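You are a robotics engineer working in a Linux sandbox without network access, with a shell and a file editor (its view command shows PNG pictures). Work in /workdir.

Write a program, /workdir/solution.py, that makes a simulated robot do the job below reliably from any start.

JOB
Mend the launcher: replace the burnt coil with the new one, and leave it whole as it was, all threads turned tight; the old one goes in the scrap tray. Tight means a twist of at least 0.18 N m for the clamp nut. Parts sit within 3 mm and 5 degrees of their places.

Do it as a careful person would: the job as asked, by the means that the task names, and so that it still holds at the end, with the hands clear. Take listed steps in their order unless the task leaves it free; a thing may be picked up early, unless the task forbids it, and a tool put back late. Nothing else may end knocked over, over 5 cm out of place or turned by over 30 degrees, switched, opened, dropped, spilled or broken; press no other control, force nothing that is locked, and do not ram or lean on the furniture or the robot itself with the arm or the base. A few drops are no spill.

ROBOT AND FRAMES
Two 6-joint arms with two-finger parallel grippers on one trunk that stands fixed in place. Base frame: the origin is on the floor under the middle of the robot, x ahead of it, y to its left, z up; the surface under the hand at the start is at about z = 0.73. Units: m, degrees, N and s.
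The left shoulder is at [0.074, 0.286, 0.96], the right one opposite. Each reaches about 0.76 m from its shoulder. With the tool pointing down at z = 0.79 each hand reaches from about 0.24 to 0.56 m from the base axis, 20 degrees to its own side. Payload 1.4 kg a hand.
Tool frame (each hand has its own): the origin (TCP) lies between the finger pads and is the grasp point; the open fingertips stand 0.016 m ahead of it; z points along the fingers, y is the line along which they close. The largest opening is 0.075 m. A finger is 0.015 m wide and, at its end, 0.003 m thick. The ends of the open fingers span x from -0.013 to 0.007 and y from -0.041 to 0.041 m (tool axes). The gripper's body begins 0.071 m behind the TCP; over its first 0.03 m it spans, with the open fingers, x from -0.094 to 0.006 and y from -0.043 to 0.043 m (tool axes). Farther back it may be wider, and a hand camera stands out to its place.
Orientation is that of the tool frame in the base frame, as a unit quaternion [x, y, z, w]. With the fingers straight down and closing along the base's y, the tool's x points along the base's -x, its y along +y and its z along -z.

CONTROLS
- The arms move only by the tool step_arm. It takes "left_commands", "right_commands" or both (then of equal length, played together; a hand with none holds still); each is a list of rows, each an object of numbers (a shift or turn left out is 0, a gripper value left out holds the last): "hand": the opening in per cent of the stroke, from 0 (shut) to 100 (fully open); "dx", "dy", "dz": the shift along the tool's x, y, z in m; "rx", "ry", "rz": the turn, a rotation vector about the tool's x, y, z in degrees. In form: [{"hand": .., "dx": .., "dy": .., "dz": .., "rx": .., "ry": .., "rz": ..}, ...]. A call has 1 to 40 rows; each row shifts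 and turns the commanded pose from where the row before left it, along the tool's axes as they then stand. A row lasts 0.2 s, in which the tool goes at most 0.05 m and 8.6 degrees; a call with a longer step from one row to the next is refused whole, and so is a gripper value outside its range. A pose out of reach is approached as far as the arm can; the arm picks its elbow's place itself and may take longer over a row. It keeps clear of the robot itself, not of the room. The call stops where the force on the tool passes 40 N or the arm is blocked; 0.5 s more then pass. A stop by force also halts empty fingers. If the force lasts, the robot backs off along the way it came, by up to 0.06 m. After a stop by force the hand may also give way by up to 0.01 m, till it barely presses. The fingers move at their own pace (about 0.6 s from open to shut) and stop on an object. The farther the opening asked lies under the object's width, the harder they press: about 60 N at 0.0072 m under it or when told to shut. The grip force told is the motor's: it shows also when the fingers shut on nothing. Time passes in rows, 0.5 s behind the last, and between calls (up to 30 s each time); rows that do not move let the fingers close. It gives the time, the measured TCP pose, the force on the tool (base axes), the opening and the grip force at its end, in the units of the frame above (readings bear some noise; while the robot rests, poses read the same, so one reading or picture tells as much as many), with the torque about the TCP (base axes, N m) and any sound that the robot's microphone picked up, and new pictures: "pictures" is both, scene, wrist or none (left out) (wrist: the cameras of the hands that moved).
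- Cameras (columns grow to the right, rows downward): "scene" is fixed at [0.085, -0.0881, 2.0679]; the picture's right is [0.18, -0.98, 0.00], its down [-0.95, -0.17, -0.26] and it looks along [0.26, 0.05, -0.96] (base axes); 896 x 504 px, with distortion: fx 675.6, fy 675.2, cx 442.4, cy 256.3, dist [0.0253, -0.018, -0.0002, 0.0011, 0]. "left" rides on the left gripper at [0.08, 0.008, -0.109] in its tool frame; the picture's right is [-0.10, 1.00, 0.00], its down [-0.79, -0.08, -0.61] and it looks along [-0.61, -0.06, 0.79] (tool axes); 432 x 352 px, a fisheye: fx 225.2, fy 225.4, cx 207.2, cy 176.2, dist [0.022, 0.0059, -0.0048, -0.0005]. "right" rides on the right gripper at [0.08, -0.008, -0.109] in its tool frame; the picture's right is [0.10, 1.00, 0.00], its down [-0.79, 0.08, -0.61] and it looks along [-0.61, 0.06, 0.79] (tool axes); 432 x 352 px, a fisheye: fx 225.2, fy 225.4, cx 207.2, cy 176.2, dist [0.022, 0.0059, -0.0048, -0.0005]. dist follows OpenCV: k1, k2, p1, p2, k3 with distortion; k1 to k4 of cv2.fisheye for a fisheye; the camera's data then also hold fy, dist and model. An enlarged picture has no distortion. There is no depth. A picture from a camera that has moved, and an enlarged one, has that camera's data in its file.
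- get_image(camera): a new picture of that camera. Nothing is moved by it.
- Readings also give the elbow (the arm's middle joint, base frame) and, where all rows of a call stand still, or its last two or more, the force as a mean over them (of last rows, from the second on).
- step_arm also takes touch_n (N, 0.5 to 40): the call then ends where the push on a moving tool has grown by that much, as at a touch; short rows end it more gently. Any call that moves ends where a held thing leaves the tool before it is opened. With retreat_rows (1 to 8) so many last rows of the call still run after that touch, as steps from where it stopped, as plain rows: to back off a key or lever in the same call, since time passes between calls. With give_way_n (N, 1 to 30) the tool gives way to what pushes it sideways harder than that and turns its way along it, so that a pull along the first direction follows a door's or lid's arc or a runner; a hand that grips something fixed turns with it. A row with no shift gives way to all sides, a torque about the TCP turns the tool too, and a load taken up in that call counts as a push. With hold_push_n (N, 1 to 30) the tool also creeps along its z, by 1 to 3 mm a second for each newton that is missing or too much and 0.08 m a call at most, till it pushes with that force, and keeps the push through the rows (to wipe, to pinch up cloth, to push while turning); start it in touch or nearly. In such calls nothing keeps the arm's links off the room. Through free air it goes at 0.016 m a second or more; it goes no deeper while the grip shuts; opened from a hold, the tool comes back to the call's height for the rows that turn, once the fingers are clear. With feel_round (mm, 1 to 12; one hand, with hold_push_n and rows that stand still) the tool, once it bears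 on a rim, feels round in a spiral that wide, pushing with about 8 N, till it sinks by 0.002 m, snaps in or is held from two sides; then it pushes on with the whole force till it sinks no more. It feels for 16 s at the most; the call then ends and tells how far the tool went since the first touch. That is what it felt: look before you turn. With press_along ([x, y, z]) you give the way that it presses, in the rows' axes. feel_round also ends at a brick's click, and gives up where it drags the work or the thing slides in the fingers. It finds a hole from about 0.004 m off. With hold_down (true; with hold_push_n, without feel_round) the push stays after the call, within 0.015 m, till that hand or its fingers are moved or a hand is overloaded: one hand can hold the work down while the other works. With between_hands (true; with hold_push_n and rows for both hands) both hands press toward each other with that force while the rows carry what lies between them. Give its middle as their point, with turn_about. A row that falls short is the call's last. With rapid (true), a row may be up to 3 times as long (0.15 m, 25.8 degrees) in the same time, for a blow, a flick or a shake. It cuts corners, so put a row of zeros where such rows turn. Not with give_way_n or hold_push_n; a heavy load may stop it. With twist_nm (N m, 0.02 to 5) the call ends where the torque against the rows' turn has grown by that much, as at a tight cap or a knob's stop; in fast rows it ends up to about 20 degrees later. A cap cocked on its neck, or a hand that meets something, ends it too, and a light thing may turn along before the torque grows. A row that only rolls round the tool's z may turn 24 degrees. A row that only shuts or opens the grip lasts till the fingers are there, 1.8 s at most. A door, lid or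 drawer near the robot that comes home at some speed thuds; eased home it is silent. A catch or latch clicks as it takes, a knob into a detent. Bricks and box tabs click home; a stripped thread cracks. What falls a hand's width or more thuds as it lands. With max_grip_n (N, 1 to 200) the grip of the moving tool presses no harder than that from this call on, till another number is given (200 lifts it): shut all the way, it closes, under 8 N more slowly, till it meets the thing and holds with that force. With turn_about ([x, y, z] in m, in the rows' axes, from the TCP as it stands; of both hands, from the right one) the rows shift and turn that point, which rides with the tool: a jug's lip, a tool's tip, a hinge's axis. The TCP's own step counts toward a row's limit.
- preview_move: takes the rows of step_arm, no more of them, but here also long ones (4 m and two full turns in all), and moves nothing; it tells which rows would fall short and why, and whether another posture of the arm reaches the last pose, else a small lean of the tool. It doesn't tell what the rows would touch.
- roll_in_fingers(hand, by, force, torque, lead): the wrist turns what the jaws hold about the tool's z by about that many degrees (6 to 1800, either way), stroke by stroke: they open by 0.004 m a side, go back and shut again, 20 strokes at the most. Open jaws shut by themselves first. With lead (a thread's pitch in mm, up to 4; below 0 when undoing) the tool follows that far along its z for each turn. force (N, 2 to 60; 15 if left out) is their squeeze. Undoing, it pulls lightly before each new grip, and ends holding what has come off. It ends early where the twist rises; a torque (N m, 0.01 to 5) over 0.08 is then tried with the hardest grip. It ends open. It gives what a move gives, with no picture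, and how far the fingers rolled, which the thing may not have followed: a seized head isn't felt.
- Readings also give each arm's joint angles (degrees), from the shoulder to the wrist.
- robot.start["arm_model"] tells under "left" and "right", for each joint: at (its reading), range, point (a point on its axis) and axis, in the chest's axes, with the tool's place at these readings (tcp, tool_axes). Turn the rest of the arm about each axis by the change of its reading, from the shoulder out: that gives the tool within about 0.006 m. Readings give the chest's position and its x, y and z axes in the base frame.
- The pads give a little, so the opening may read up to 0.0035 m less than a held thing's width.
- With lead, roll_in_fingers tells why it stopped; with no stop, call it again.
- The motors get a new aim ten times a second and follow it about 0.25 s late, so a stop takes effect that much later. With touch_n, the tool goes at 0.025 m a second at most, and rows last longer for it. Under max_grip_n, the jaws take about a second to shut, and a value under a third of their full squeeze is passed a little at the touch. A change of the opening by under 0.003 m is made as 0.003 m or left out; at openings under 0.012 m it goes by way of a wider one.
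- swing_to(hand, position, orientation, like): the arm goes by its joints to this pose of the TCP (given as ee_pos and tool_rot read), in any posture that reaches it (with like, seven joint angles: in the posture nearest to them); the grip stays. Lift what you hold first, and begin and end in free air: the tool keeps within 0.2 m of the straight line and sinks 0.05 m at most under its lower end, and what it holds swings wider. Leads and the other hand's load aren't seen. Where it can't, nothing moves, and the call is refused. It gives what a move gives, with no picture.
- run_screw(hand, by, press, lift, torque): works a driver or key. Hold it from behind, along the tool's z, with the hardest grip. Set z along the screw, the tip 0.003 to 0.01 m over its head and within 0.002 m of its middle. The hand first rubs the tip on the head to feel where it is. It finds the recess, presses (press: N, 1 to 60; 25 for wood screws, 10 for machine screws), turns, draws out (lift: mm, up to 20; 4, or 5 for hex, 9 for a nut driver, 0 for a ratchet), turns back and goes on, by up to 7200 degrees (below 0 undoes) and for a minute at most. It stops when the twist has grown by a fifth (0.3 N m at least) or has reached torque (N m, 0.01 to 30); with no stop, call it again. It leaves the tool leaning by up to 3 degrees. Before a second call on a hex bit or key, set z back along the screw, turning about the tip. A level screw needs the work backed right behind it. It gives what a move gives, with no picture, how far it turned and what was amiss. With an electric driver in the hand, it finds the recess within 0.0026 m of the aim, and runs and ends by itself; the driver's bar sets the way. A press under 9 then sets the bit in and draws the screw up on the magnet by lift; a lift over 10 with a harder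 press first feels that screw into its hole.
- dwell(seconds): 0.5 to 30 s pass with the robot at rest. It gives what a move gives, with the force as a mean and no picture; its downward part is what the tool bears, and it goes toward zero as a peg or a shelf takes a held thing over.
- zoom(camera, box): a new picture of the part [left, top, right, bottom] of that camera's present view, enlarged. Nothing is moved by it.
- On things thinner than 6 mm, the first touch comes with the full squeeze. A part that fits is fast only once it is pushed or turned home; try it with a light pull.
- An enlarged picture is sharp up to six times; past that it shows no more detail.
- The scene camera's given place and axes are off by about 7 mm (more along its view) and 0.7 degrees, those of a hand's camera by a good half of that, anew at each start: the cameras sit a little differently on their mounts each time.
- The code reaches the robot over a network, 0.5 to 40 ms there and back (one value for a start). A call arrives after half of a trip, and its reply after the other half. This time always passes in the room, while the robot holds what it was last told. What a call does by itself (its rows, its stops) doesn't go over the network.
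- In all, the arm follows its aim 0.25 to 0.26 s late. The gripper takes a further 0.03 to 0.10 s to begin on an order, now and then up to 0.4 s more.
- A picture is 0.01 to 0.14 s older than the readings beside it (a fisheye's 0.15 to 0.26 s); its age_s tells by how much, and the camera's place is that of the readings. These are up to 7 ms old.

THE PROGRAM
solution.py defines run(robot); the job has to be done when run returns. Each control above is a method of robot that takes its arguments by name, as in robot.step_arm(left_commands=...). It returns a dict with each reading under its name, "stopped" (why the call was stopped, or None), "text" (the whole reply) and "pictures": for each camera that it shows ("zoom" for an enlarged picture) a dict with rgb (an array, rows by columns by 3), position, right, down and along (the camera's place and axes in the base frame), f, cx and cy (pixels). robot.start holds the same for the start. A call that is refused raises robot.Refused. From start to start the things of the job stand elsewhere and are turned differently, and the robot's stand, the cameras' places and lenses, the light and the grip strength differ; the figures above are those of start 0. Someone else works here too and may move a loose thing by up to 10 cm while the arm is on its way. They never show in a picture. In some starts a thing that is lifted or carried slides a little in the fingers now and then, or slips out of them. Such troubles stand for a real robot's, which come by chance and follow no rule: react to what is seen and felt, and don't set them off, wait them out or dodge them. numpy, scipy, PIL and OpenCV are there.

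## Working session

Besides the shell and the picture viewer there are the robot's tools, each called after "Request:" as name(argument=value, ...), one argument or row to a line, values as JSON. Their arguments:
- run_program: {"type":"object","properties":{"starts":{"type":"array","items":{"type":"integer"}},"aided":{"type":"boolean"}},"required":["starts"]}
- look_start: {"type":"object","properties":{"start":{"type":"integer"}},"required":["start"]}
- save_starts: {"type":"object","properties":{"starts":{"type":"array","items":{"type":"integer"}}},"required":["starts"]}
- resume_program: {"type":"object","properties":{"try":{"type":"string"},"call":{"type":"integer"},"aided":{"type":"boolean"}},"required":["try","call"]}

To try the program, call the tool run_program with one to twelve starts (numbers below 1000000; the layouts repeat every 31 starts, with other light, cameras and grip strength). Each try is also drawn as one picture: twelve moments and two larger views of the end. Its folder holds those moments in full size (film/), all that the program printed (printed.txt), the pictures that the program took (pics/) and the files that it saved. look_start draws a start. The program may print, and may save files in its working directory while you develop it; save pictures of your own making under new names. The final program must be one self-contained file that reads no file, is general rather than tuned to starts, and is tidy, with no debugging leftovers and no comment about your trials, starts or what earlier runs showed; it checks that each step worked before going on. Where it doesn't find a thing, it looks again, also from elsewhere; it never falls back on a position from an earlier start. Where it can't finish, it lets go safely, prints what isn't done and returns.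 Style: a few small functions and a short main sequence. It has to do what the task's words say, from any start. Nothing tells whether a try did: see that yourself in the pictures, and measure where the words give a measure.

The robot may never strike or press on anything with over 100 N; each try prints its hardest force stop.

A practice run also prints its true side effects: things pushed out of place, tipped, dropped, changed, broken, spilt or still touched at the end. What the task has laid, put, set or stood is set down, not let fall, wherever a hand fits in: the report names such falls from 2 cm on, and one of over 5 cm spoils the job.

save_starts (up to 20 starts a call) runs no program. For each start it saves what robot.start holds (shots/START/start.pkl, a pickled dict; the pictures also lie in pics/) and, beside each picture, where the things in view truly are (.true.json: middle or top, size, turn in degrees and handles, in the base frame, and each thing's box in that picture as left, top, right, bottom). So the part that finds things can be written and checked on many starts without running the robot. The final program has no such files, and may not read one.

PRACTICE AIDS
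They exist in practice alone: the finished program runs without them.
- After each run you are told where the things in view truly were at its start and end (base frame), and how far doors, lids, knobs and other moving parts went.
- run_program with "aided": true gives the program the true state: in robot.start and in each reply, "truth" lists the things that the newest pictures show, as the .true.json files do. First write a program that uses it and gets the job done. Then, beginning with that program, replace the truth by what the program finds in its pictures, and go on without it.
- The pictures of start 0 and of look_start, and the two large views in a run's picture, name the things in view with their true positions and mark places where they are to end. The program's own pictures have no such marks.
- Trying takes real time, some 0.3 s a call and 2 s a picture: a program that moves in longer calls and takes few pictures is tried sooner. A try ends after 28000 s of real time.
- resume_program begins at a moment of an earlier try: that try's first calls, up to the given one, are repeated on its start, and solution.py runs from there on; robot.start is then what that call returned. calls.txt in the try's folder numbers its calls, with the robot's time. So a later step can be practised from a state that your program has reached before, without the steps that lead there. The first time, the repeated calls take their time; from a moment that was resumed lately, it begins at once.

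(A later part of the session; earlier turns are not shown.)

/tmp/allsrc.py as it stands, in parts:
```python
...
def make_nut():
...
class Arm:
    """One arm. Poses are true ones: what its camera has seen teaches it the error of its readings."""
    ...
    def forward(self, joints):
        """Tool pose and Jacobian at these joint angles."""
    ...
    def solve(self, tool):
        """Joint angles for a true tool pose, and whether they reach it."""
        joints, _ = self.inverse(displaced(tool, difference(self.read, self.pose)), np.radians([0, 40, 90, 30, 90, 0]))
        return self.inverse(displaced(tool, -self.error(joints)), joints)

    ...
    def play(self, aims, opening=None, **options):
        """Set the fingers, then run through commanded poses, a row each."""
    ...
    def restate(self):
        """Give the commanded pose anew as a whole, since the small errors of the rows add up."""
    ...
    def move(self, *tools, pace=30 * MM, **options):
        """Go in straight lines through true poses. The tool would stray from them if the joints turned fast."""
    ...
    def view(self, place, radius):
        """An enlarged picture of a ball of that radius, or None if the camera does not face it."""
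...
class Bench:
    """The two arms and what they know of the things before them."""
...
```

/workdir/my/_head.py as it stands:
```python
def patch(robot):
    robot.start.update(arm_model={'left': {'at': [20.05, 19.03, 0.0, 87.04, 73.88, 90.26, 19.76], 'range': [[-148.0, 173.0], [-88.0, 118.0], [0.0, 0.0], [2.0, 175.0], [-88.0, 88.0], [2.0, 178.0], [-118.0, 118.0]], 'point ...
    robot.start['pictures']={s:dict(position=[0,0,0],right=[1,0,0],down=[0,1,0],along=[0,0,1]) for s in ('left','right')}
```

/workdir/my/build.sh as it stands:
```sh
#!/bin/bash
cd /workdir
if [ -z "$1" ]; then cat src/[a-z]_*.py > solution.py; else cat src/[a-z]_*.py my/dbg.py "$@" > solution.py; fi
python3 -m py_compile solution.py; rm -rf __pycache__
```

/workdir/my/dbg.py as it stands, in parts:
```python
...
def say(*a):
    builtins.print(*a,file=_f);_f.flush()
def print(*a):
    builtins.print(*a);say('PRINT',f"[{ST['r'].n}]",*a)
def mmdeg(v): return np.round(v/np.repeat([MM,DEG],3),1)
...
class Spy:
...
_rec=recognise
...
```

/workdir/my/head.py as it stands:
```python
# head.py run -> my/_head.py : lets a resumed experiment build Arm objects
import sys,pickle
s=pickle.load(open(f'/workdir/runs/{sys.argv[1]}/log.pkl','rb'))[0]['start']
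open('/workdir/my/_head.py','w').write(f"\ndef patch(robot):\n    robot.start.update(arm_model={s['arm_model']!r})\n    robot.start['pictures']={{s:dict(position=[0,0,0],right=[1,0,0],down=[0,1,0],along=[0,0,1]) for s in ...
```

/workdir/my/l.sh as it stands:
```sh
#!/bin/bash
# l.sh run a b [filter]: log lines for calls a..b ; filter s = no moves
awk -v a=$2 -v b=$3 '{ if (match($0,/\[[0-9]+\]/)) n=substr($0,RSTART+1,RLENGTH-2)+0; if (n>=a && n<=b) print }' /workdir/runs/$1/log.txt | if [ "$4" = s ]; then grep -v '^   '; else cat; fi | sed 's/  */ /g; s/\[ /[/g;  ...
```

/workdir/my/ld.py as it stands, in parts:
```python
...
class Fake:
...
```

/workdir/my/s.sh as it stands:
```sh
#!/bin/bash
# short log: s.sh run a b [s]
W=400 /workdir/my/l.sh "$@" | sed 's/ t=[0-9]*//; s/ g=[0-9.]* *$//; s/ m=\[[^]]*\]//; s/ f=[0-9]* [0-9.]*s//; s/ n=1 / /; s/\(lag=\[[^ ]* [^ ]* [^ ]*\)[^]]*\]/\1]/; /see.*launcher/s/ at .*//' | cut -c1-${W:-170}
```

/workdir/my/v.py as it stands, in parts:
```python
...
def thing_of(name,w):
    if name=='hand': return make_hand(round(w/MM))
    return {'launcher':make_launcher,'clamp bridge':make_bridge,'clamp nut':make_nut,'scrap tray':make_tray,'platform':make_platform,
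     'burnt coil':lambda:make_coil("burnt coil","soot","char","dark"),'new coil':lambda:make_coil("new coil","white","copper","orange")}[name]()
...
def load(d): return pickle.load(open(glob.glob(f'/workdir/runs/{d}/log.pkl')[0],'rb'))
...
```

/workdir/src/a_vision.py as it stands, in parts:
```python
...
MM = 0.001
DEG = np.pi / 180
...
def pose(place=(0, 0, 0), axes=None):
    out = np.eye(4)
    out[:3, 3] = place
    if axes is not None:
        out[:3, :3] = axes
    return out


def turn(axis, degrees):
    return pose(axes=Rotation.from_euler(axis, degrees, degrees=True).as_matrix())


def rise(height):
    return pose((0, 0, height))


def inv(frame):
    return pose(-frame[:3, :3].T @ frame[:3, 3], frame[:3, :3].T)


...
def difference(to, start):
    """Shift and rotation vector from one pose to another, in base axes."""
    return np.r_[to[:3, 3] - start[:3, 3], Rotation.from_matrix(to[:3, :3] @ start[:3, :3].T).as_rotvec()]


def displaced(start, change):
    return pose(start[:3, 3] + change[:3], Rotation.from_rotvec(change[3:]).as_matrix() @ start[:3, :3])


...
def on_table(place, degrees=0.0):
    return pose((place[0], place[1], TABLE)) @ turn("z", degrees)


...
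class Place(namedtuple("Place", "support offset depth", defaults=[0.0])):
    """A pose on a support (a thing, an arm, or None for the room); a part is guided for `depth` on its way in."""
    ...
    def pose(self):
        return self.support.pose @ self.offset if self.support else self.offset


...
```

```bash
cd /workdir; for d in runs/02[03]*; do echo $d $(grep -- '-> spanner' $d/log.txt | awk '{printf "%s%s(%s,%s) ", substr($3,1,1),$5,$6,$7}'); done; cat > /tmp/t3.py <<'E'
from v import *
import re
for d,a0,a1 in [('023_start32',186,290),('023_start4',170,290),('020_start15',130,230),('020_start39',130,230),('020_start58',130,230),('023_start36',150,250)]:
    L=load(d);f=Fake(0);f.start=L[0]['start'];arm=Arm(f,'right')
    txt=open(f'/workdir/runs/{d}/log.txt').read();sp=re.findall(r'spanner right hold (\d) (\S+) (\S+)',txt)[1];hold=make_nut().holds[int(sp[0])]
    es=[e for e in L if e['kind']=='see' and a0<e['n']<a1 and e['name']=='clamp nut' and not e['held']];e=es[len(es)//2]
    true=e['pose']@inv(e['mount']);err=difference(true,e['read']);c=e['found'][0][:3,3]
    print(d,sp,mmdeg(err),c*1e3)
    for h in np.linspace(float(sp[1]),float(sp[2]),6):
        T=displaced(pose(c)@turn('z',h)@hold.tool,-err);q=arm.solve(T)[0];J=arm.forward(q)[1];print('   ',round(h),np.degrees(q).round(),np.linalg.svd(J)[1][-2:].round(3))
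    if d=='023_start32': print('dq',np.degrees(arm.solve(displaced(T,np.array([-14.5,-9.5,-15.4,-3.4,4.2,0])*np.repeat([MM,DEG],3)))[0]-q))
print(np.degrees(arm.limits).round().T,arm.pivots,arm.axes)
E
cd my; PYTHONPATH=.:$PYTHONPATH python3 /tmp/t3.py
```

```text
runs/020_start15 r0(-72,103) r2(-42,83) r2(-42,83) r0(-72,103) r0(-72,103) r2(-42,83)
runs/020_start30 r0(-73,102) r0(-78,102) r0(-78,102) r0(-73,102) r0(-73,102) r0(-78,102)
runs/020_start31 r0(-80,100) r0(-84,101) r0(-84,101) r0(-80,100) r0(-80,100) r0(-84,101)
runs/020_start32 r0(-67,103) r4(-36,89) r4(-12,63)
runs/020_start36 r0(-90,105) r2(-57,73)
runs/020_start39 r0(-70,100) r0(-40,90) r0(-40,90) r0(-70,100) r0(-70,100) r0(-40,90)
runs/020_start4 r0(-63,102) r0(-29,91) r4(-31,89) r4(-31,89) r4(-31,89) r0(-54,101) r0(-54,101) r4(-31,89)
runs/020_start41 r0(-66,104) r0(-71,104)
runs/020_start55 r0(-61,104) r0(-47,103) r0(-47,103) r0(-61,104) r0(-61,104) r0(-47,103)
runs/020_start57 r0(-73,102) r0(-78,102) r0(-78,102) r0(-73,102) r0(-73,102) r0(-78,102)
runs/020_start58 r0(-70,100) r0(-40,90) r0(-40,90) r0(-70,100) r0(-70,100) r0(-40,90)
runs/020_start59 r0(-72,103) r0(-76,104) r0(-76,104) r0(-72,103) r0(-72,103) r0(-76,104)
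runs/023_start32 r0(-67,103) r4(-36,89) r4(-31,84) r0(-67,103) r0(-67,103) r4(-36,89)
runs/023_start36 r0(-90,100) r2(-56,74) r2(-56,74) r0(-90,100) r0(-90,100) r2(-56,74)
runs/023_start4 r0(-63,102) r0(-29,91) r2(-34,96) r0(-63,102) r0(-63,102) r0(-29,91)
runs/023_start41 r0(-66,104) r0(-71,104) r0(-71,104) r0(-66,104) r0(-66,104) r0(-71,104)
023_start32 ('4', '-36', '89') [-3.2  1.7  4.   3.3 -4.7  0.8] [561.22 -74.65 807.23]
    -36 [ 32.  69.  37.  63. 127.  63.] [0.27 0.04]
    -11 [ 29.  53.  68.  32. 116.  34.] [0.28 0.09]
    14 [26. 48. 79. 20. 99.  9.] [0.29 0.11]
    39 [ 22.  48.  78.  21.  81. -13.] [0.3  0.11]
    64 [ 19.  54.  66.  35.  65. -38.] [0.29 0.09]
    89 [ 17.  74.  27.  70.  54. -67.] [0.28 0.02]
dq [ 0.09  3.93 -5.13  6.3   2.05 -0.18]
023_start4 ('0', '-29', '91') [-0.3 -2.5  6.9  2.4 -4.8 -0.4] [508.89 -32.11 805.77]
    -29 [ 34.  67.  39.  68. 111.  60.] [0.31 0.04]
    -5 [ 33.  59.  55.  51. 104.  35.] [0.32 0.07]
    19 [32. 55. 62. 44. 95. 11.] [0.32 0.08]
    43 [ 30.  55.  62.  44.  84. -12.] [0.32 0.08]
    67 [ 29.  59.  55.  52.  74. -36.] [0.31 0.07]
    91 [ 28.  68.  38.  69.  68. -61.] [0.31 0.04]
020_start15 ('2', '-42', '83') [ -3.3 -15.1   3.7  -0.8  -1.1  -0.6] [557.52 -89.26 805.08]
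    -42 [ 30.  67.  40.  62. 120.  68.] [0.29 0.04]
    -17 [ 28.  54.  65.  36. 111.  40.] [0.29 0.09]
    8 [26. 50. 75. 24. 98. 15.] [0.3 0.1]
    33 [23. 49. 76. 23. 83. -8.] [0.3 0.1]
    58 [ 20.  53.  69.  32.  69. -33.] [0.29 0.09]
    83 [ 18.  63.  48.  54.  59. -61.] [0.28 0.06]
020_start39 ('0', '-40', '90') [-0.  -2.1 -1.2 -1.8  1.  -0.2] [555.09 -66.67 805.03]
    -40 [ 28.  67.  37.  64. 112.  66.] [0.31 0.04]
    -14 [ 27.  57.  57.  45. 105.  39.] [0.31 0.07]
    12 [26. 54. 64. 36. 95. 13.] [0.32 0.09]
    38 [ 24.  54.  64.  36.  83. -12.] [0.32 0.09]
    64 [ 23.  58.  57.  45.  73. -38.] [0.31 0.07]
    90 [ 22.  67.  37.  64.  66. -66.] [0.3  0.04]
020_start58 ('0', '-40', '90') [-1.3 -1.3 -1.2 -2.5  1.3 -0.2] [554.53 -65.74 805.24]
    -40 [ 28.  66.  40.  62. 111.  66.] [0.31 0.05]
    -14 [ 27.  57.  58.  44. 105.  39.] [0.31 0.08]
    12 [26. 53. 65. 35. 94. 13.] [0.32 0.09]
    38 [ 24.  53.  65.  35.  82. -12.] [0.32 0.09]
    64 [ 22.  57.  58.  44.  72. -38.] [0.31 0.08]
    90 [ 22.  66.  40.  63.  65. -66.] [0.3  0.04]
023_start36 ('2', '-56', '74') [ 3.1  5.   2.9 -2.  -1.  -0.3] [ 608.76 -216.18  805.36]
    -56 [ 13.  66.  40.  61. 118.  66.] [0.29 0.05]
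    -30 [ 12.  54.  65.  36. 109.  37.] [0.3  0.09]
    -4 [ 9. 50. 75. 24. 95. 12.] [0.3 0.1]
    22 [  6.  50.  74.  25.  79. -13.] [0.3 0.1]
    48 [  3.  55.  64.  37.  66. -39.] [0.29 0.09]
    74 [  2.  70.  35.  65.  57. -69.] [0.28 0.04]
[[-148.  -88.    2.  -88.    2. -118.]
 [ 173.  118.  175.   88.  178.  118.]] [[ 0.06 -0.3   0.92]
 [ 0.08 -0.3   0.96]
 [ 0.11 -0.29  1.22]
 [ 0.35 -0.24  1.25]
 [ 0.39 -0.24  1.17]
 [ 0.35 -0.24  1.14]] [[ 0.    0.    1.  ]
 [-0.19  0.98  0.  ]
 [-0.19  0.98  0.  ]
 [-0.19  0.98  0.  ]
 [-0.98 -0.19 -0.  ]
 [ 0.    0.01 -1.  ]]
```

```bash
cd /workdir; sed 's/  */ /g; s/\[ /[/g' runs/022_start4/printed.txt | cut -c1-200
```

```text
start [-0.2 0.3 0.1 -0.1 0.1 0. ] dq [0. 0.5 -1. 0.6 -0.1 0. ] q [34. 66. 41. 66. 111. 61.] [4.5 3.4 -0.7] [-0.03 0.06 0.02] w=39.2 t=234.8 []
5.1 [] ->-14 [-0.3 0.3 -1.4 0. -0.1 -1.1] dq [0.1 0.2 -0.1 0.2 0.3 1.2] q [33. 61. 52. 56. 107. 45.] [3.2 2.2 -0.3] [0.27 -0.24 -0.06] w=26.2 t=237.8 []
5.1 [] ->1 [-0.3 -0.3 -2. 0.1 -0.1 -0.4] dq [0. 0.1 0.4 -0.3 0.1 0.3] q [33. 57. 58. 48. 102. 29.] [6.3 3.8 0. ] [-0.06 0.24 -0.06] w=26.0 t=238.9 []
5.1 [] ->16 [-0.1 -0.3 -2.3 0.1 0. -0.5] dq [-0. 0.1 0.4 -0.4 0. 0.4] q [32. 55. 62. 44. 96. 14.] [7.2 4.4 0.4] [-0.07 0.31 -0.02] w=26.0 t=240.1 []
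5.1 [] ->31 [-0.6 0.7 -3.1 0. 0.2 -0.6] dq [0.1 0.3 0.1 -0.2 0.2 0.7] q [31. 55. 63. 42. 89. -0.] [-5. -3.3 0.6] [0.27 -0.03 -0.04] w=26.0 t=241.2 []
5.1 [] ->46 [-0.5 0.8 -2.3 0.1 0.1 -0.6] dq [0.1 0.1 0.4 -0.5 0.1 0.7] q [30. 55. 62. 44. 83. -15.] [1.5 0.5 0. ] [0.15 0.17 -0.08] w=26.0 t=242.4 []
5.1 [] ->61 [-0.9 1.4 -2.3 0. 0.2 -0.9] dq [0.2 0. 0.4 -0.5 0.2 1.1] q [29. 57. 58. 48. 77. -30.] [-6.5 -2.2 1.1] [0.23 0.13 -0.06] w=26.0 t=243.5 []
5.1 [] ->76 [-1.1 1.4 -1.4 0.1 0.2 -1. ] dq [0.2 -0.1 0.7 -0.7 0.1 1.3] q [28. 61. 51. 56. 71. -45.] [-4.6 -2.5 -0.3] [0.05 0.43 0. ] w=26.0 t=244.7 []
5.1 [] ->91 [-1.1 0.6 -1. -0. 0.4 -0.8] dq [0.1 0.2 -0.1 -0.1 -0.1 1. ] q [27. 67. 40. 67. 67. -61.] [6. 2.5 3.8] [-0.17 0.55 -0.05] w=26.2 t=245.8 []
open [-0.8 1.4 0. -0. 0.3 -0.6] dq [0.1 0.3 -0.6 0.2 -0.1 0.9] q [27. 67. 40. 67. 67. -61.] [0.7 -0.2 0.8] [0.03 0.01 -0.05] w=40.2 t=246.9 []
5 [] ->-29 [-1. -0. 1.1 0.1 -0.1 0.3] dq [0.1 -0.5 0.8 -0.5 0. -0.3] q [34. 66. 41. 66. 111. 61.] [-5.8 -5.2 0.7] [0.01 0.02 0.01] w=40.2 t=252.8 []
5 [0, 40] ->91 [-0.3 2.1 1.7 0.3 -0. -1. ] dq [0.1 -0.3 0.2 -0.6 -0.1 1.2] q [27. 67. 40. 67. 67. -61.] [7.1 4. 6. ] [-0.16 0.49 -0.02] w=26.0 t=259.8 []
 zero [0.1 2.3 1.8 0.5 -0.2 -1. ] dq [0.1 -0.3 0.3 -0.7 -0.1 1.2] q [27. 67. 40. 67. 67. -61.] [7.3 3.7 4. ] [-0.15 0.39 -0.03] w=26.0 t=260.5 []
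 open [-0.9 1.3 1.1 0.2 0. -0.3] dq [0.1 -0.3 0.4 -0.4 -0.1 0.5] q [27. 67. 40. 67. 67. -61.] [2.8 1.1 1.5] [-0.01 0. -0.03] w=40.0 t=261.6 []
 sync [-0.4 1.1 1.4 0.2 0.2 -0.2] dq [0.1 0.2 -0.6 0.3 -0.1 0.4] q [27. 67. 40. 67. 67. -61.] [-1.8 -0.5 0.5] [0.01 0. -0.01] w=40.0 t=261.6 []
5 [] ->-29 [-0.1 -0.6 1.8 0.1 -0.1 0.1] dq [-0.1 -0.3 0.1 -0.1 -0.1 -0.1] q [34. 66. 41. 66. 111. 61.] [-2.7 -3. 1. ] [0.02 0.02 0.03] w=40.0 t=268.1 []
8 [0, 40] ->91 [-2.4 0.2 -0.1 0.2 0.5 -0.8] dq [0. -0.3 0.6 -0.3 -0.2 1. ] q [27. 67. 40. 67. 67. -61.] [8. 4.2 1.4] [-0.21 0.49 -0.04] w=26.2 t=273.4 []
 zero [0.2 2.1 2. 0.8 -0.2 -0.8] dq [0. -0.6 0.8 -1. -0.5 1. ] q [27. 67. 40. 67. 67. -61.] [6.9 4.2 4.4] [-0.13 0.44 -0.04] w=26.0 t=274.2 []
 open [-0.9 0.9 1.3 0.6 0.1 -0.1] dq [-0.1 -0.5 0.7 -0.5 -0.5 0.2] q [27. 67. 40. 67. 67. -61.] [-0.2 0.9 -0.1] [0.03 0. -0.03] w=40.0 t=275.3 []
 sync [-0.8 0.6 1.5 0.2 -0. -0. ] dq [0.1 -0.4 0.5 -0.3 -0.1 0.2] q [27. 67. 40. 67. 67. -61.] [2.7 0.2 1.1] [0.07 0.01 0.03] w=40.0 t=275.3 []
5 [] ->-29 [0.9 1. 2.4 0.3 -0.1 0.3] dq [0. 0.1 -0.7 0.3 -0.2 -0.3] q [34. 66. 41. 66. 111. 61.] [-1.5 -2.1 1.1] [0.05 0.01 0.04] w=40.0 t=281.7 []
15 [0, 40, True] ->91 [-9.9 -4.7 -9.7 -1.7 2.4 -0.1] dq [0.2 0.9 0.5 1.3 0.6 0.4] q [27. 67. 40. 67. 67. -61.] [1.4 1. -1.5] [-0.02 0.12 -0.12] w=26.2 t=285.6 []
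 zero [1.2 1.7 -0.5 0.1 -0.6 -0.3] dq [0.1 -0. 0. -0.7 0.2 0.4] q [27. 67. 40. 67. 67. -61.] [8.4 4. 3. ] [-0.16 0.44 0.01] w=26.2 t=286.4 []
 open [1.1 0.6 -1.4 0.2 -0.3 -0.3] dq [0. -0.1 0.4 -0.9 0.1 0.4] q [27. 67. 40. 67. 67. -61.] [2.7 0.8 0.4] [-0.02 -0.06 -0.02] w=40.2 t=287.5 []
 sync [1. 0.5 -1.4 0.2 -0.3 -0.3] dq [0. -0.1 0.4 -0.9 0.1 0.4] q [27. 67. 40. 67. 67. -61.] [2.9 1.5 1.1] [-0.03 -0.01 -0.02] w=40.2 t=287.5 []
5 [] ->-29 [0.5 -0. 1.8 0.2 -0.1 0.3] dq [0. -0. -0.3 0.1 -0.2 -0.2] q [34. 66. 41. 66. 111. 61.] [-0.1 -0.3 0.2] [0.03 -0.01 0.02] w=40.2 t=293.9 []
```

```bash
cd /workdir; python3 my/head.py 023_start32; cat > my/exp11.py <<'E'
def run(robot):
    patch(robot);ST['r']=r=Spy(robot);a=Arm(r,'right');err=np.array([-3.2,1.7,4.,3.3,-4.7,.8])*np.repeat([MM,DEG],3)
    def T(h,z=.076): return displaced(on_table((.5612,-.0747),h)@rise(z)@make_nut().holds[4].tool,-err)
    def rep(tag):
        q=a.solve(a.aim)[0]
        builtins.print(tag,mmdeg(difference(a.read,a.aim)),'fk',mmdeg(difference(a.read,a.forward(a.joints)[0]))[:3],'dq',np.degrees(a.joints-q).round(1),'q3',np.degrees(q[2]).round(),a.force,a.moment,f"w={a.opening*1e3:.1f} t={r.reply['t']:.1f}",[l[:200] for l in r.reply['text'].split('\n') if not l.startswith(('t:','left_','right_','chest','stopped'))] or '')
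    def sw(h0,h1,step,**kw):
        a.play([T(h) for h in np.linspace(h0,h1,int(abs(h1-h0)/step)+2)[1:]],**kw);rep(f'{step} {list(kw.values())} ->{h1}')
    a.move(T(-35));a.restate();rep('start')
    for end,grip in ((87,1),(87,0),(76,1),(87,1)):
        sw(-35,end,4,**(dict(opening=0,max_grip_n=25) if grip else {}))
        for _ in range(4): a.play([a.aim]);rep('   zero')
        a.play([a.aim],opening=.04);rep('   open')
        sw(end,-35,4);a.restate()
E
my/build.sh my/_head.py my/exp11.py
```

```text
(no output)
```

Request:
resume_program(
  try="023_start32",
  call=238,
  aided=true,
)

```text
start 32: the program ran to its end; ended at 553 s after 34 calls; force stops 0; side effects: none; picture: runs/024_start32/film.png
truly, at the start (base frame, m): new coil middle [0.381, 0.135, 0.755], turned 156.0 degrees; clamp bridge middle [0.51, -0.07, 0.802], turned -90.0 degrees; clamp nut middle [0.464, -0.07, 0.804], turned -90.0 degrees; clamp nut middle [0.556, -0.07, 0.804], turned -90.0 degrees; burnt coil middle [0.51, -0.07, 0.765], turned -90.0 degrees; scrap tray top [0.326, 0.023, 0.736], turned -174.0 degrees; scrap tray middle [0.326, 0.023, 0.746], turned -174.0 degrees; launcher base middle [0.51, -0.07, 0.768], turned -90.0 degrees; blue plug middle [0.292, 0.349, 0.738], turned 179.0 degrees; red plug middle [0.335, 0.364, 0.738], turned 179.0 degrees; yellow plug middle [0.251, 0.367, 0.738], turned 1.0 degrees; can capacitor middle [0.562, -0.403, 0.767], turned -120.0 degrees
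truly, at the end (base frame, m): new coil middle [0.381, 0.135, 0.755], turned 156.0 degrees; clamp bridge middle [0.518, -0.075, 0.802], turned -93.0 degrees; clamp nut middle [0.388, -0.099, 0.741], turned -142.0 degrees; clamp nut middle [0.565, -0.079, 0.808], turned -94.0 degrees; burnt coil middle [0.519, -0.076, 0.765], turned -94.0 degrees; scrap tray top [0.326, 0.023, 0.736], turned -174.0 degrees; launcher base middle [0.519, -0.076, 0.768], turned -94.0 degrees; leaflet middle [0.795, -0.031, 0.863], turned -101.0 degrees; scrap tray middle [0.326, 0.023, 0.746], turned -174.0 degrees; yellow plug middle [0.251, 0.367, 0.738], turned 1.0 degrees; blue plug middle [0.292, 0.349, 0.738], turned 179.0 degrees; red plug middle [0.335, 0.364, 0.738], turned 179.0 degrees; black plug middle [0.38, 0.509, 0.738], turned 1.0 degrees; can capacitor middle [0.562, -0.403, 0.767], turned -120.0 degrees; can capacitor middle [0.648, -0.407, 0.767], turned -50.0 degrees; can capacitor middle [0.562, -0.479, 0.767], turned -65.0 degrees
.0]"]
   zero [  1.5 -12.7  -1.4  -3.2  -0.4  -1.1] fk [0.3 0.  0.4] dq [-0.3 -0.4  0.4  0.8  3.3 -0.1] q3 53.0 [-3.8 -4.1  0.8] [-0.09 -0.08 -0.06] w=25.3 t=524.6 ["right joints allow a turn about the tool's z of: [170.0, -60.0]"]
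   zero [  1.5 -12.7  -1.4  -3.2  -0.4  -1.1] fk [-0.2 -0.1 -0.1] dq [-0.3 -0.4  0.3  0.8  3.3 -0.1] q3 53.0 [-3.7 -4.7  0.1] [-0.08 -0.1  -0.06] w=25.3 t=525.4 ["right joints allow a turn about the tool's z of: [170.0, -60.0]"]
   open [-0.7 -3.1  0.8 -0.6 -0.1 -0.1] fk [-0.2 -0.  -0.6] dq [-0.1 -0.4  0.3  0.4  0.5 -0.2] q3 53.0 [-3.9 -0.5  1.3] [-0.01  0.01 -0.02] w=40.5 t=526.5 ["right joints allow a turn about the tool's z of: [170.0, -60.0]"]
4 [] ->-35 [-1.8 -0.8  0.6  0.1  0.4  0.2] fk [0.2 0.3 0.4] dq [-0.1 -0.5  0.9 -0.2 -0.3 -0.3] q3 39.0 [-4.9 -4.4  0.4] [ 0.06 -0.02  0.07] w=40.5 t=532.8 ["right joints allow a turn about the tool's z of: [50.0, -20.0]"]
4 [0, 25] ->87 [-12.5 -16.8 -17.4  -5.2   3.3  -0.9] fk [ 0.7 -0.4  0.4] dq [-0.1  0.8  1.3  2.5  4.   0.2] q3 33.0 [ 7.7  1.1 -9. ] [-0.24  0.12 -0.04] w=25.8 t=541.6 ["right joints allow a turn about the tool's z of: [10.0, -50.0]"]
   zero [  1.2 -12.5  -4.3  -3.2  -0.1  -1. ] fk [ 0.4 -0.3  0.5] dq [-0.3 -0.3  0.9  0.1  3.3  0.2] q3 33.0 [ 8.  -2.3  3.2] [-0.07  0.15 -0.04] w=25.7 t=542.3 ["right joints allow a turn about the tool's z of: [10.0, -50.0]"]
   zero [  7.5 -10.4   0.9  -2.2  -1.8  -1.2] fk [ 0.3  0.1 -0.1] dq [-0.5 -1.1  1.5 -1.6  2.7  0.2] q3 33.0 [ 3.6 -3.5  4. ] [ 0.01  0.01 -0.01] w=25.7 t=543.0 ["right joints allow a turn about the tool's z of: [10.0, -50.0]"]
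   zero [  7.5 -10.4   0.8  -2.2  -1.8  -1.2] fk [ 0.3  0.1 -0.2] dq [-0.5 -1.1  1.5 -1.6  2.7  0.2] q3 33.0 [ 3.2 -3.7  4.3] [-0.04  0.04 -0.04] w=25.7 t=543.7 ["right joints allow a turn about the tool's z of: [10.0, -50.0]"]
   zero [  7.5 -10.4   0.8  -2.2  -1.8  -1.2] fk [ 0.3  0.1 -0.2] dq [-0.5 -1.1  1.5 -1.6  2.7  0.2] q3 33.0 [ 2.8 -4.5  4.9] [ 0.03  0.05 -0.01] w=25.7 t=544.4 ["right joints allow a turn about the tool's z of: [10.0, -50.0]"]
   open [ 2.6 -3.9  0.  -1.1 -1.2 -0.5] fk [-0.1  0.4  0.2] dq [-0.1 -1.5  2.8 -2.2  1.5  0.2] q3 33.0 [-3.8 -1.2  0.8] [-0.06  0.03 -0.04] w=39.8 t=545.5 ["right joints allow a turn about the tool's z of: [10.0, -50.0]"]
4 [] ->-35 [-1.1  0.2  2.4  0.1  0.2  0.3] fk [ 0.2 -0.   0.3] dq [ 0.  -0.4  0.3  0.1 -0.2 -0.2] q3 39.0 [-0.7 -0.3  1.5] [ 0.   -0.05  0.  ] w=39.8 t=552.7 ["right joints allow a turn about the tool's z of: [50.0, -20.0]"]
```

```bash
cd /workdir; sed 's/\["right joints.*//; s/fk \[[^]]*\]//; s/  */ /g; s/\[ /[/g' runs/024_start32/printed.txt | cut -c1-200 | head -20
```

```text
start [0.5 0.5 0.2 0.4 -0.3 -0.1] dq [0. -0.6 1.1 -1.1 -0.1 0.1] q3 39.0 [-5.8 -3.9 0.3] [0. -0.06 0.06] w=40.1 t=476.2 
4 [0, 25] ->87 [-12. -8.8 -16.7 -3. 3.1 0. ] dq [0.1 1.2 0.8 2. 2. -0.3] q3 33.0 [7.4 3. -14.7] [-0.07 -0.26 -0.02] w=26.4 t=485.0 
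 zero [1.1 -6.3 -5.9 -2.1 -0.2 -0.3] dq [-0.1 0.3 0.4 -0.3 2. -0.1] q3 33.0 [9.9 2.2 -2.7] [-0.1 0.31 0. ] w=26.2 t=485.7 
 zero [9.6 -2.6 -0.5 -0.6 -2.3 -0.4] dq [-0.2 -0.2 0.5 -2.3 1.3 0. ] q3 33.0 [10.3 0.8 0.9] [-0.12 0.25 -0.03] w=26.2 t=486.4 
 zero [9.6 -2.5 -0.6 -0.6 -2.3 -0.5] dq [-0.2 -0.2 0.5 -2.4 1.3 0. ] q3 33.0 [9.7 0.9 -0.1] [-0.06 0.07 -0.04] w=26.2 t=487.1 
 zero [9.6 -2.5 -0.6 -0.6 -2.3 -0.5] dq [-0.2 -0.2 0.5 -2.4 1.3 0. ] q3 33.0 [9. 1.1 -0.6] [-0.08 0.12 -0.03] w=26.2 t=487.8 
 open [4.1 -3. -1.2 -0.8 -0.9 -0.2] dq [-0.1 0.2 -0.2 -0.6 1. -0.1] q3 33.0 [5.3 1. 0.1] [-0.04 0.03 -0.06] w=40.3 t=488.9 
4 [] ->-35 [-2.8 -1.2 1.6 -0.2 0.8 0.3] dq [0. -0.1 -0.3 1. -0.3 -0.2] q3 39.0 [2.5 1.9 1.9] [-0.01 0.04 0. ] w=40.1 t=495.9 
4 [] ->87 [-4.5 -1.1 -5.6 -0.5 1.1 -0.3] dq [0.1 -0.2 1.6 -0.4 0.2 0.5] q3 33.0 [7. 1.4 -1.5] [-0.01 0.03 -0.03] w=40.1 t=503.6 
 zero [0.9 0.4 -1. -0.2 -0.3 -0.2] dq [0.1 -0.6 1.6 -1.5 0.3 0.5] q3 33.0 [7.5 1.8 0.4] [-0.03 -0.05 -0.03] w=40.3 t=504.4 
 zero [4.2 1. -1. 0.2 -1.3 -0.2] dq [0.1 -0.7 1.8 -2.6 0.3 0.2] q3 33.0 [8.3 2.4 -1.4] [-0.05 0.03 -0.02] w=40.3 t=505.1 
 zero [4.1 1. -1. 0.2 -1.3 -0.2] dq [0.1 -0.7 1.8 -2.6 0.3 0.2] q3 33.0 [7.2 2.8 -0.6] [-0.03 0.03 -0.03] w=40.3 t=505.8 
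 zero [4.1 1. -1. 0.2 -1.3 -0.2] dq [0.1 -0.7 1.9 -2.6 0.3 0.2] q3 33.0 [6.7 2.7 -1.2] [-0.04 0.05 -0.01] w=40.5 t=506.5 
 open [4.1 1. -1. 0.2 -1.3 -0.2] dq [0.1 -0.7 1.9 -2.6 0.2 0.2] q3 33.0 [7.4 1.7 -0.6] [-0.01 0.1 -0.02] w=40.5 t=507.4 
4 [] ->-35 [-1.5 -0.4 1.4 0.2 0.2 0.4] dq [-0.1 -1.1 1.8 -0.9 -0.4 -0.4] q3 39.0 [5.1 2.7 -0.9] [0. 0.05 0.03] w=40.1 t=514.4 
4 [0, 25] ->76 [1.4 -12.7 -1.5 -3.2 -0.4 -1.1] dq [-0.3 -0.4 0.4 0.8 3.3 -0.1] q3 53.0 [-5.6 -3.9 0.5] [-0.09 -0.05 -0.08] w=25.3 t=522.5 
 zero [1.5 -12.7 -1.4 -3.2 -0.4 -1.1] dq [-0.3 -0.4 0.4 0.8 3.3 -0.1] q3 53.0 [-5.3 -4.2 0.7] [-0.1 -0.06 -0.06] w=25.3 t=523.2 
 zero [1.5 -12.7 -1.4 -3.2 -0.4 -1.1] dq [-0.3 -0.4 0.4 0.8 3.3 -0.1] q3 53.0 [-4.1 -3.8 0.4] [-0.06 -0.07 -0.06] w=25.3 t=523.9 
 zero [1.5 -12.7 -1.4 -3.2 -0.4 -1.1] dq [-0.3 -0.4 0.4 0.8 3.3 -0.1] q3 53.0 [-3.8 -4.1 0.8] [-0.09 -0.08 -0.06] w=25.3 t=524.6 
 zero [1.5 -12.7 -1.4 -3.2 -0.4 -1.1] dq [-0.3 -0.4 0.3 0.8 3.3 -0.1] q3 53.0 [-3.7 -4.7 0.1] [-0.08 -0.1 -0.06] w=25.3 t=525.4 
```

```bash
cd /workdir; cat > /tmp/t4.py <<'E'
from v import *
L=load('023_start32');e=[e for e in L if e['n']==237][0];s=L[0]['start'];p=s['pictures']['right']
open('/workdir/my/_head.py','a').write(f"\nMOUNT=np.array({e['mount'].tolist()})\nLP=np.array({e['guesses'][0].tolist()})\nERR=np.array({difference(e['guesses'][0]@inv(e['found'][0])@e['pose']@inv(e['mount']),e['read']).tolist()})\nLENS=dict(rgb=np.zeros({p['rgb'].shape}),f={p['f']},cx={p['cx']},cy={p['cy']})\n")
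E
python3 my/head.py 023_start32; (cd my; PYTHONPATH=.:$PYTHONPATH python3 /tmp/t4.py); cat > my/exp11.py <<'E'
def run(robot):
    patch(robot);ST['r']=r=Spy(robot);b=Bench(r);a=b.arm=b.arms['right'];a.mount,a.lens=MOUNT,LENS;a.error=lambda q:ERR;b.launcher.place=Place(None,LP)
    b.burnt.place,b.bridge.place=b.coil_seat,b.bridge_seat;b.nuts[1].place=Place(b.launcher,rise(-.003)@b.studs[1].offset);R=[]
    def T(h,z=.075): return displaced(on_table((.5612,-.0747),h)@rise(z)@make_nut().holds[4].tool,-ERR)
    def rep(tag):
        R.append((tag,a.read,a.aim,a.joints,a.force,a.opening,r.reply['t'],a.view(b.launcher.centre,.12),a.hand()))
    def sw(h0,h1,step,**kw):
        a.play([T(h) for h in np.linspace(h0,h1,int(abs(h1-h0)/step)+2)[1:]],**kw);rep(f'{step} {list(kw.values())} ->{h1}')
    a.play([T(-35)]);a.restate();rep('start')
    for h0,h1 in ((-35,30),(30,60),(60,70),(70,76),(76,80),(80,84),(84,87)):
        sw(h0,h1,4);a.play([a.aim]*3);rep('   zero')
    sw(87,-35,4);a.restate()
    for end,grip in ((87,0),(87,1)):
        sw(-35,end,4,**(dict(opening=0,max_grip_n=25) if grip else {}))
        for _ in range(3): a.play([a.aim]);rep('   zero')
        a.play([a.aim],opening=.04);rep('   open')
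        sw(end,-35,4);a.restate()
    for tag,read,aim,q,f,w,t,v,hand in R:
        F=_rec(v,b.launcher,[LP],[hand],.02,[b.burnt,b.bridge,b.nuts[1]]);true=LP@inv(F.pose)@hand.pose
        say('R',tag,'lag',mmdeg(difference(read,aim)),'true-want',mmdeg(difference(true,displaced(aim,ERR))),f'{F.share:.2f} q',np.degrees(q[1:5]).round(1),f,f"t={t:.1f}")
E
my/build.sh my/_head.py my/exp11.py
```

```text
(no output)
```

Request:
resume_program(
  try="023_start32",
  call=238,
  aided=true,
)

```text
start 32: the program ran to its end; ended at 569 s after 88 calls; force stops 0; side effects: none; picture: runs/025_start32/film.png
truly, at the start (base frame, m): new coil middle [0.381, 0.135, 0.755], turned 156.0 degrees; clamp bridge middle [0.51, -0.07, 0.802], turned -90.0 degrees; clamp nut middle [0.464, -0.07, 0.804], turned -90.0 degrees; clamp nut middle [0.556, -0.07, 0.804], turned -90.0 degrees; burnt coil middle [0.51, -0.07, 0.765], turned -90.0 degrees; scrap tray top [0.326, 0.023, 0.736], turned -174.0 degrees; scrap tray middle [0.326, 0.023, 0.746], turned -174.0 degrees; launcher base middle [0.51, -0.07, 0.768], turned -90.0 degrees; blue plug middle [0.292, 0.349, 0.738], turned 179.0 degrees; red plug middle [0.335, 0.364, 0.738], turned 179.0 degrees; yellow plug middle [0.251, 0.367, 0.738], turned 1.0 degrees; can capacitor middle [0.562, -0.403, 0.767], turned -120.0 degrees
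truly, at the end (base frame, m): new coil middle [0.381, 0.135, 0.755], turned 156.0 degrees; clamp bridge middle [0.518, -0.077, 0.802], turned -94.0 degrees; clamp nut middle [0.388, -0.099, 0.741], turned -142.0 degrees; clamp nut middle [0.564, -0.081, 0.807], turned -15.0 degrees; burnt coil middle [0.519, -0.077, 0.765], turned -95.0 degrees; scrap tray top [0.326, 0.023, 0.736], turned -174.0 degrees; launcher base middle [0.519, -0.077, 0.768], turned -94.0 degrees; leaflet middle [0.795, -0.031, 0.863], turned -101.0 degrees; scrap tray middle [0.326, 0.023, 0.746], turned -174.0 degrees; yellow plug middle [0.251, 0.367, 0.738], turned 1.0 degrees; blue plug middle [0.292, 0.349, 0.738], turned 179.0 degrees; red plug middle [0.335, 0.364, 0.738], turned 179.0 degrees; black plug middle [0.38, 0.509, 0.738], turned 1.0 degrees; can capacitor middle [0.562, -0.403, 0.767], turned -120.0 degrees; can capacitor middle [0.648, -0.407, 0.767], turned -50.0 degrees; can capacitor middle [0.562, -0.479, 0.767], turned -65.0 degrees
```

```bash
cd /workdir; grep '^R' runs/025_start32/log.txt | sed 's/  */ /g; s/\[ /[/g'  | cut -c1-200
```

```text
R start lag [-0. 1.2 0.4 0.1 0.2 0.1] true-want [-1.8 0.8 -0.8 -0.1 0.2 0.1] 0.81 q [70.5 34. 64.3 126.6] [2.6 2.1 -0.5] t=476.3
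R 4 [] ->30 lag [-0.2 0.1 0.3 -0.1 -0. -0.5] true-want [0.7 1.2 7.4 -0.5 0.9 0.2] 0.76 q [48.3 78. 20.1 88. ] [-2. -0.6 0.2] t=482.1
R zero lag [-0.1 0.1 0.4 -0.1 -0.1 -0.5] true-want [0.9 1.2 7.4 -0.5 1. 0.2] 0.76 q [48.3 78. 20.1 88. ] [-2.2 -0.8 -0.2] t=484.2
R 4 [] ->60 lag [0.7 -0.8 2.6 -0.2 -0.4 -0.5] true-want [2.5 -1.6 7.7 -1.5 1.9 -0.2] 0.76 q [53.2 67.5 32.6 67.8] [-2.3 -0.4 -0.1] t=487.4
R zero lag [0.7 -0.8 2.6 -0.2 -0.4 -0.5] true-want [2.6 -1.6 7.6 -1.6 1.8 -0.2] 0.77 q [53.2 67.5 32.6 67.8] [-3.4 -1.1 0. ] t=489.5
R 4 [] ->70 lag [0.2 -1.6 2. 0. -0.3 -0.5] true-want [2.1 -2.9 6. -1.6 1.8 -0.2] 0.75 q [57.1 59.9 41.1 61.9] [-4.5 -0.4 -0.1] t=491.7
R zero lag [0.4 -1.6 2. 0. -0.3 -0.5] true-want [2.4 -3.5 6. -0.6 2.1 -0.1] 0.73 q [57.1 59.9 41.1 61.9] [-2. 0.3 0.3] t=493.8
R 4 [] ->76 lag [0. -1.5 1.2 -0.2 -0.3 -0.2] true-want [1.8 -2.9 4. -2.1 1.8 0.2] 0.80 q [60.6 53. 48.3 59.2] [-5.7 -1.7 0.8] t=495.8
R zero lag [0.3 -0.8 1.1 -0.2 -0.4 -0.1] true-want [2. -2.9 4. -2. 1.8 0.1] 0.81 q [60.8 52.7 48.3 59.2] [-4.4 -0.5 0.1] t=497.9
R 4 [] ->80 lag [-0.2 -0.3 0.5 -0.2 -0.1 0. ] true-want [0.1 2.5 2.5 -2.4 2. 0.4] 0.58 q [64. 46.5 54.2 57.5] [-5.9 -1.4 0.4] t=499.9
R zero lag [-0.1 -0.3 0.7 -0.2 -0.1 0. ] true-want [0.3 2.5 2.5 -2.4 2. 0.3] 0.57 q [64. 46.5 54.2 57.5] [-3. -0.1 -0.5] t=502.0
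R 4 [] ->84 lag [-1.4 -1.4 -0.3 -0.2 0.2 -0.1] true-want [-2.5 -8.8 -0.2 -2.5 2.5 0.3] 0.46 q [67.6 39.3 60.8 56. ] [4. 0.5 -1.4] t=504.1
R zero lag [-1.6 -1.6 -0.7 -0.2 0.3 -0.1] true-want [-2.5 -1.8 -0.3 -2.4 2.5 0.2] 0.46 q [67.6 39.4 60.8 56. ] [0.3 0.4 -0.6] t=506.3
R 4 [] ->87 lag [-4.5 -2.8 -2.9 -0.6 1.2 -0.5] true-want [4.2 -3.1 -11.9 -4.1 8.7 0.8] 0.48 q [71.5 32. 67.1 55.3] [6.5 1.6 -0.5] t=508.0
R zero lag [-2.2 -2.2 -1.8 -0.4 0.5 -0.4] true-want [-5.8 -6.7 -3.4 -2.7 2.9 -0.3] 0.78 q [71.4 32.3 66.4 55.3] [6.7 1.1 -0.9] t=510.1
R 4 [] ->-35 lag [-6.9 -4. -4.5 -1. 2.3 0.7] true-want [-1.6 -1.1 -1.3 -0.2 0.4 0.4] 0.75 q [70.4 35.2 65.1 126.4] [2.4 1.8 -0.3] t=518.2
R 4 [] ->87 lag [-5.5 -1.3 -4. -0.7 1.6 -0.5] true-want [8.9 0.9 14.5 -1.3 -0.3 -0.3] 0.72 q [72.4 30.5 68.1 55.2] [6.9 2.4 -0.5] t=527.0
R zero lag [11.7 6.5 11.8 2.3 -2.9 -0.3] true-want [8.7 0.7 13.7 0.2 -0.7 -0.2] 0.71 q [71.1 30.6 64.2 53.6] [6. -0.9 11. ] t=528.8
R zero lag [11.7 6.5 11.8 2.3 -2.9 -0.3] true-want [8.6 0.7 13.8 0.2 -0.7 -0.2] 0.71 q [71. 30.7 64.2 53.6] [5.3 -1. 10.9] t=530.5
R zero lag [11.7 6.5 11.8 2.3 -2.9 -0.3] true-want [8.6 0.7 13.8 0.2 -0.7 -0.2] 0.72 q [71. 30.7 64.2 53.6] [4.1 -1. 9.3] t=532.2
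R open lag [11.7 6.5 11.8 2.3 -2.9 -0.3] true-want [8.6 0.7 13.8 0.2 -0.7 -0.1] 0.71 q [71. 30.7 64.1 53.6] [3.4 -2. 9.5] t=534.1
R 4 [] ->-35 lag [-6.5 -4.2 -3.8 -1.1 1.9 0.3] true-want [-3. -2.5 -4.2 -0.8 0.8 0.3] 0.78 q [70.3 35.3 65. 126.7] [5.5 2.7 -2.3] t=542.2
R 4 [0, 25] ->87 lag [-12.3 -12.2 -18.9 -4. 3. -0.2] true-want [0.7 -0.4 -2.3 -3.2 -0.4 3. ] 0.75 q [72.9 32.3 68.7 57.9] [9.9 4.1 -10. ] t=552.3
R zero lag [9.9 -2.9 -2.4 -0.8 -2.5 -0.5] true-want [0.8 -0.7 -2.4 -2.9 -0.5 2.9] 0.82 q [71.5 32. 64. 56.5] [9.3 1.9 0.5] t=554.1
R zero lag [9.9 -2.9 -2.4 -0.8 -2.5 -0.5] true-want [0.8 -0.7 -2.4 -2.9 -0.5 2.9] 0.83 q [71.5 32. 64. 56.5] [8.7 1.1 -0.4] t=555.8
R zero lag [9.9 -2.9 -2.4 -0.8 -2.5 -0.5] true-want [0.8 -0.7 -2.4 -2.9 -0.5 2.9] 0.82 q [71.5 32.1 64. 56.5] [8.4 1. -0.4] t=557.5
R open lag [3.4 -2.2 -0.9 -0.4 -1.2 -0.1] true-want [-5.5 -0.5 -1.2 -2.6 0.9 3.3] 0.81 q [70.7 33.4 64.5 55.7] [-0.4 -0.3 -0.6] t=559.7
R 4 [] ->-35 lag [-6.1 -5.1 -3.4 -1.2 1.5 0.2] true-want [-12.3 -0.2 -10.8 -7.8 -9. -1.6] 0.30 q [69.6 36.7 64.1 126.9] [6.9 3.2 0. ] t=567.7
```

```bash
cd /workdir
my/s.sh 023_start36 615 645 s; my/s.sh 023_start41 352 400 s; python3 my/v.py 023_start36 625-645
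```

```text
 see[625] clamp nut 0.88 g=5 d=[-0.1 -0.2 0.2 -0.1 0.2 -0.] at [608.4 -216.4 77.1] h=-15 tilt=0.1 [([0.438, -0.324, 0.741], -85.0, 0), ([0.606, -0.22, 0.81], -126.0, 0)]
 see[626] launcher 0.92 g=1 d=[-0.9 0.3 -0.4 -0.1 0.3 -0.1]
reach_for_nut[628] clamp nut
 see[630] launcher 0.83 g=1 d=[0.2 -0.1 0.1 -0.1 0. 0.1]
 see[634] launcher 0.80 g=1 d=[0.6 0.7 0.5 0.2 -0.1 0.1]
 see[638] launcher 0.63 g=1 d=[0.2 -2.7 1.1 -0.4 -1.4 -0.]
PRINT [638] Trying again: the launcher is not where it was.
back_off[638]
reach_for_nut[640] clamp nut
 see[642] launcher 0.73 g=1 d=[0.2 -0.5 0.4 0.1 -0.1 0.1]
 see[352] burnt coil 0.71 g=1 d=[-0. 0. 0.1 -0. -0.4 -0.1] at [458.1 -60. 33.6] h=2 tilt=0.4 [([0.46, -0.07, 0.765], -90.0, 0)]
grasp[358] burnt coil 
bring[369] [453.5 188.3 26.6] h=45 tilt=0.0
 see[373] burnt coil 0.79 g=5 d=[0.2 0.2 0.5 -0. 0.1 0.1] at [451.4 184.6 53.2] h=45 tilt=1.2 [([0.461, 0.171, 0.781], -47.0, 1)]
 see[374] scrap tray 0.73 g=1 d=[1.6 4.4 2.5 0.9 0.5 0.] at [462.2 199.7 2.5] h=95 tilt=1.1 [([0.471, 0.183, 0.746], -88.0, 0)]
PRINT [374] Trying again: the burnt coil cannot be put down as it lies in the fingers.
back_off[374]
 see[378] scrap tray 0.74 g=1 d=[-1. -3. 2.3 0.6 0.1 -0.2] at [463.1 199. 2.3] h=94 tilt=0.6 [([0.471, 0.183, 0.746], -88.0, 0)]
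 see[379] burnt coil 0.78 g=5 d=[0.1 -0. -0. -0.3 0.1 -0.1] at [450.5 182. 75.3] h=45 tilt=2.1 [([0.459, 0.169, 0.804], -47.0, 2)]
bring[379] [501. -240. 22.6] h=-0 tilt=0.0
 see[383] burnt coil 0.82 g=5 d=[0.1 0.2 0.1 0.2 -0.9 0.1] at [496.7 -241.4 50.3] h=0 tilt=0.1 [([0.491, -0.253, 0.781], -92.0, 1)]
 wide[384] f=169
release[399] [501. -240. 22.6] h=-0 tilt=0.0
6
```

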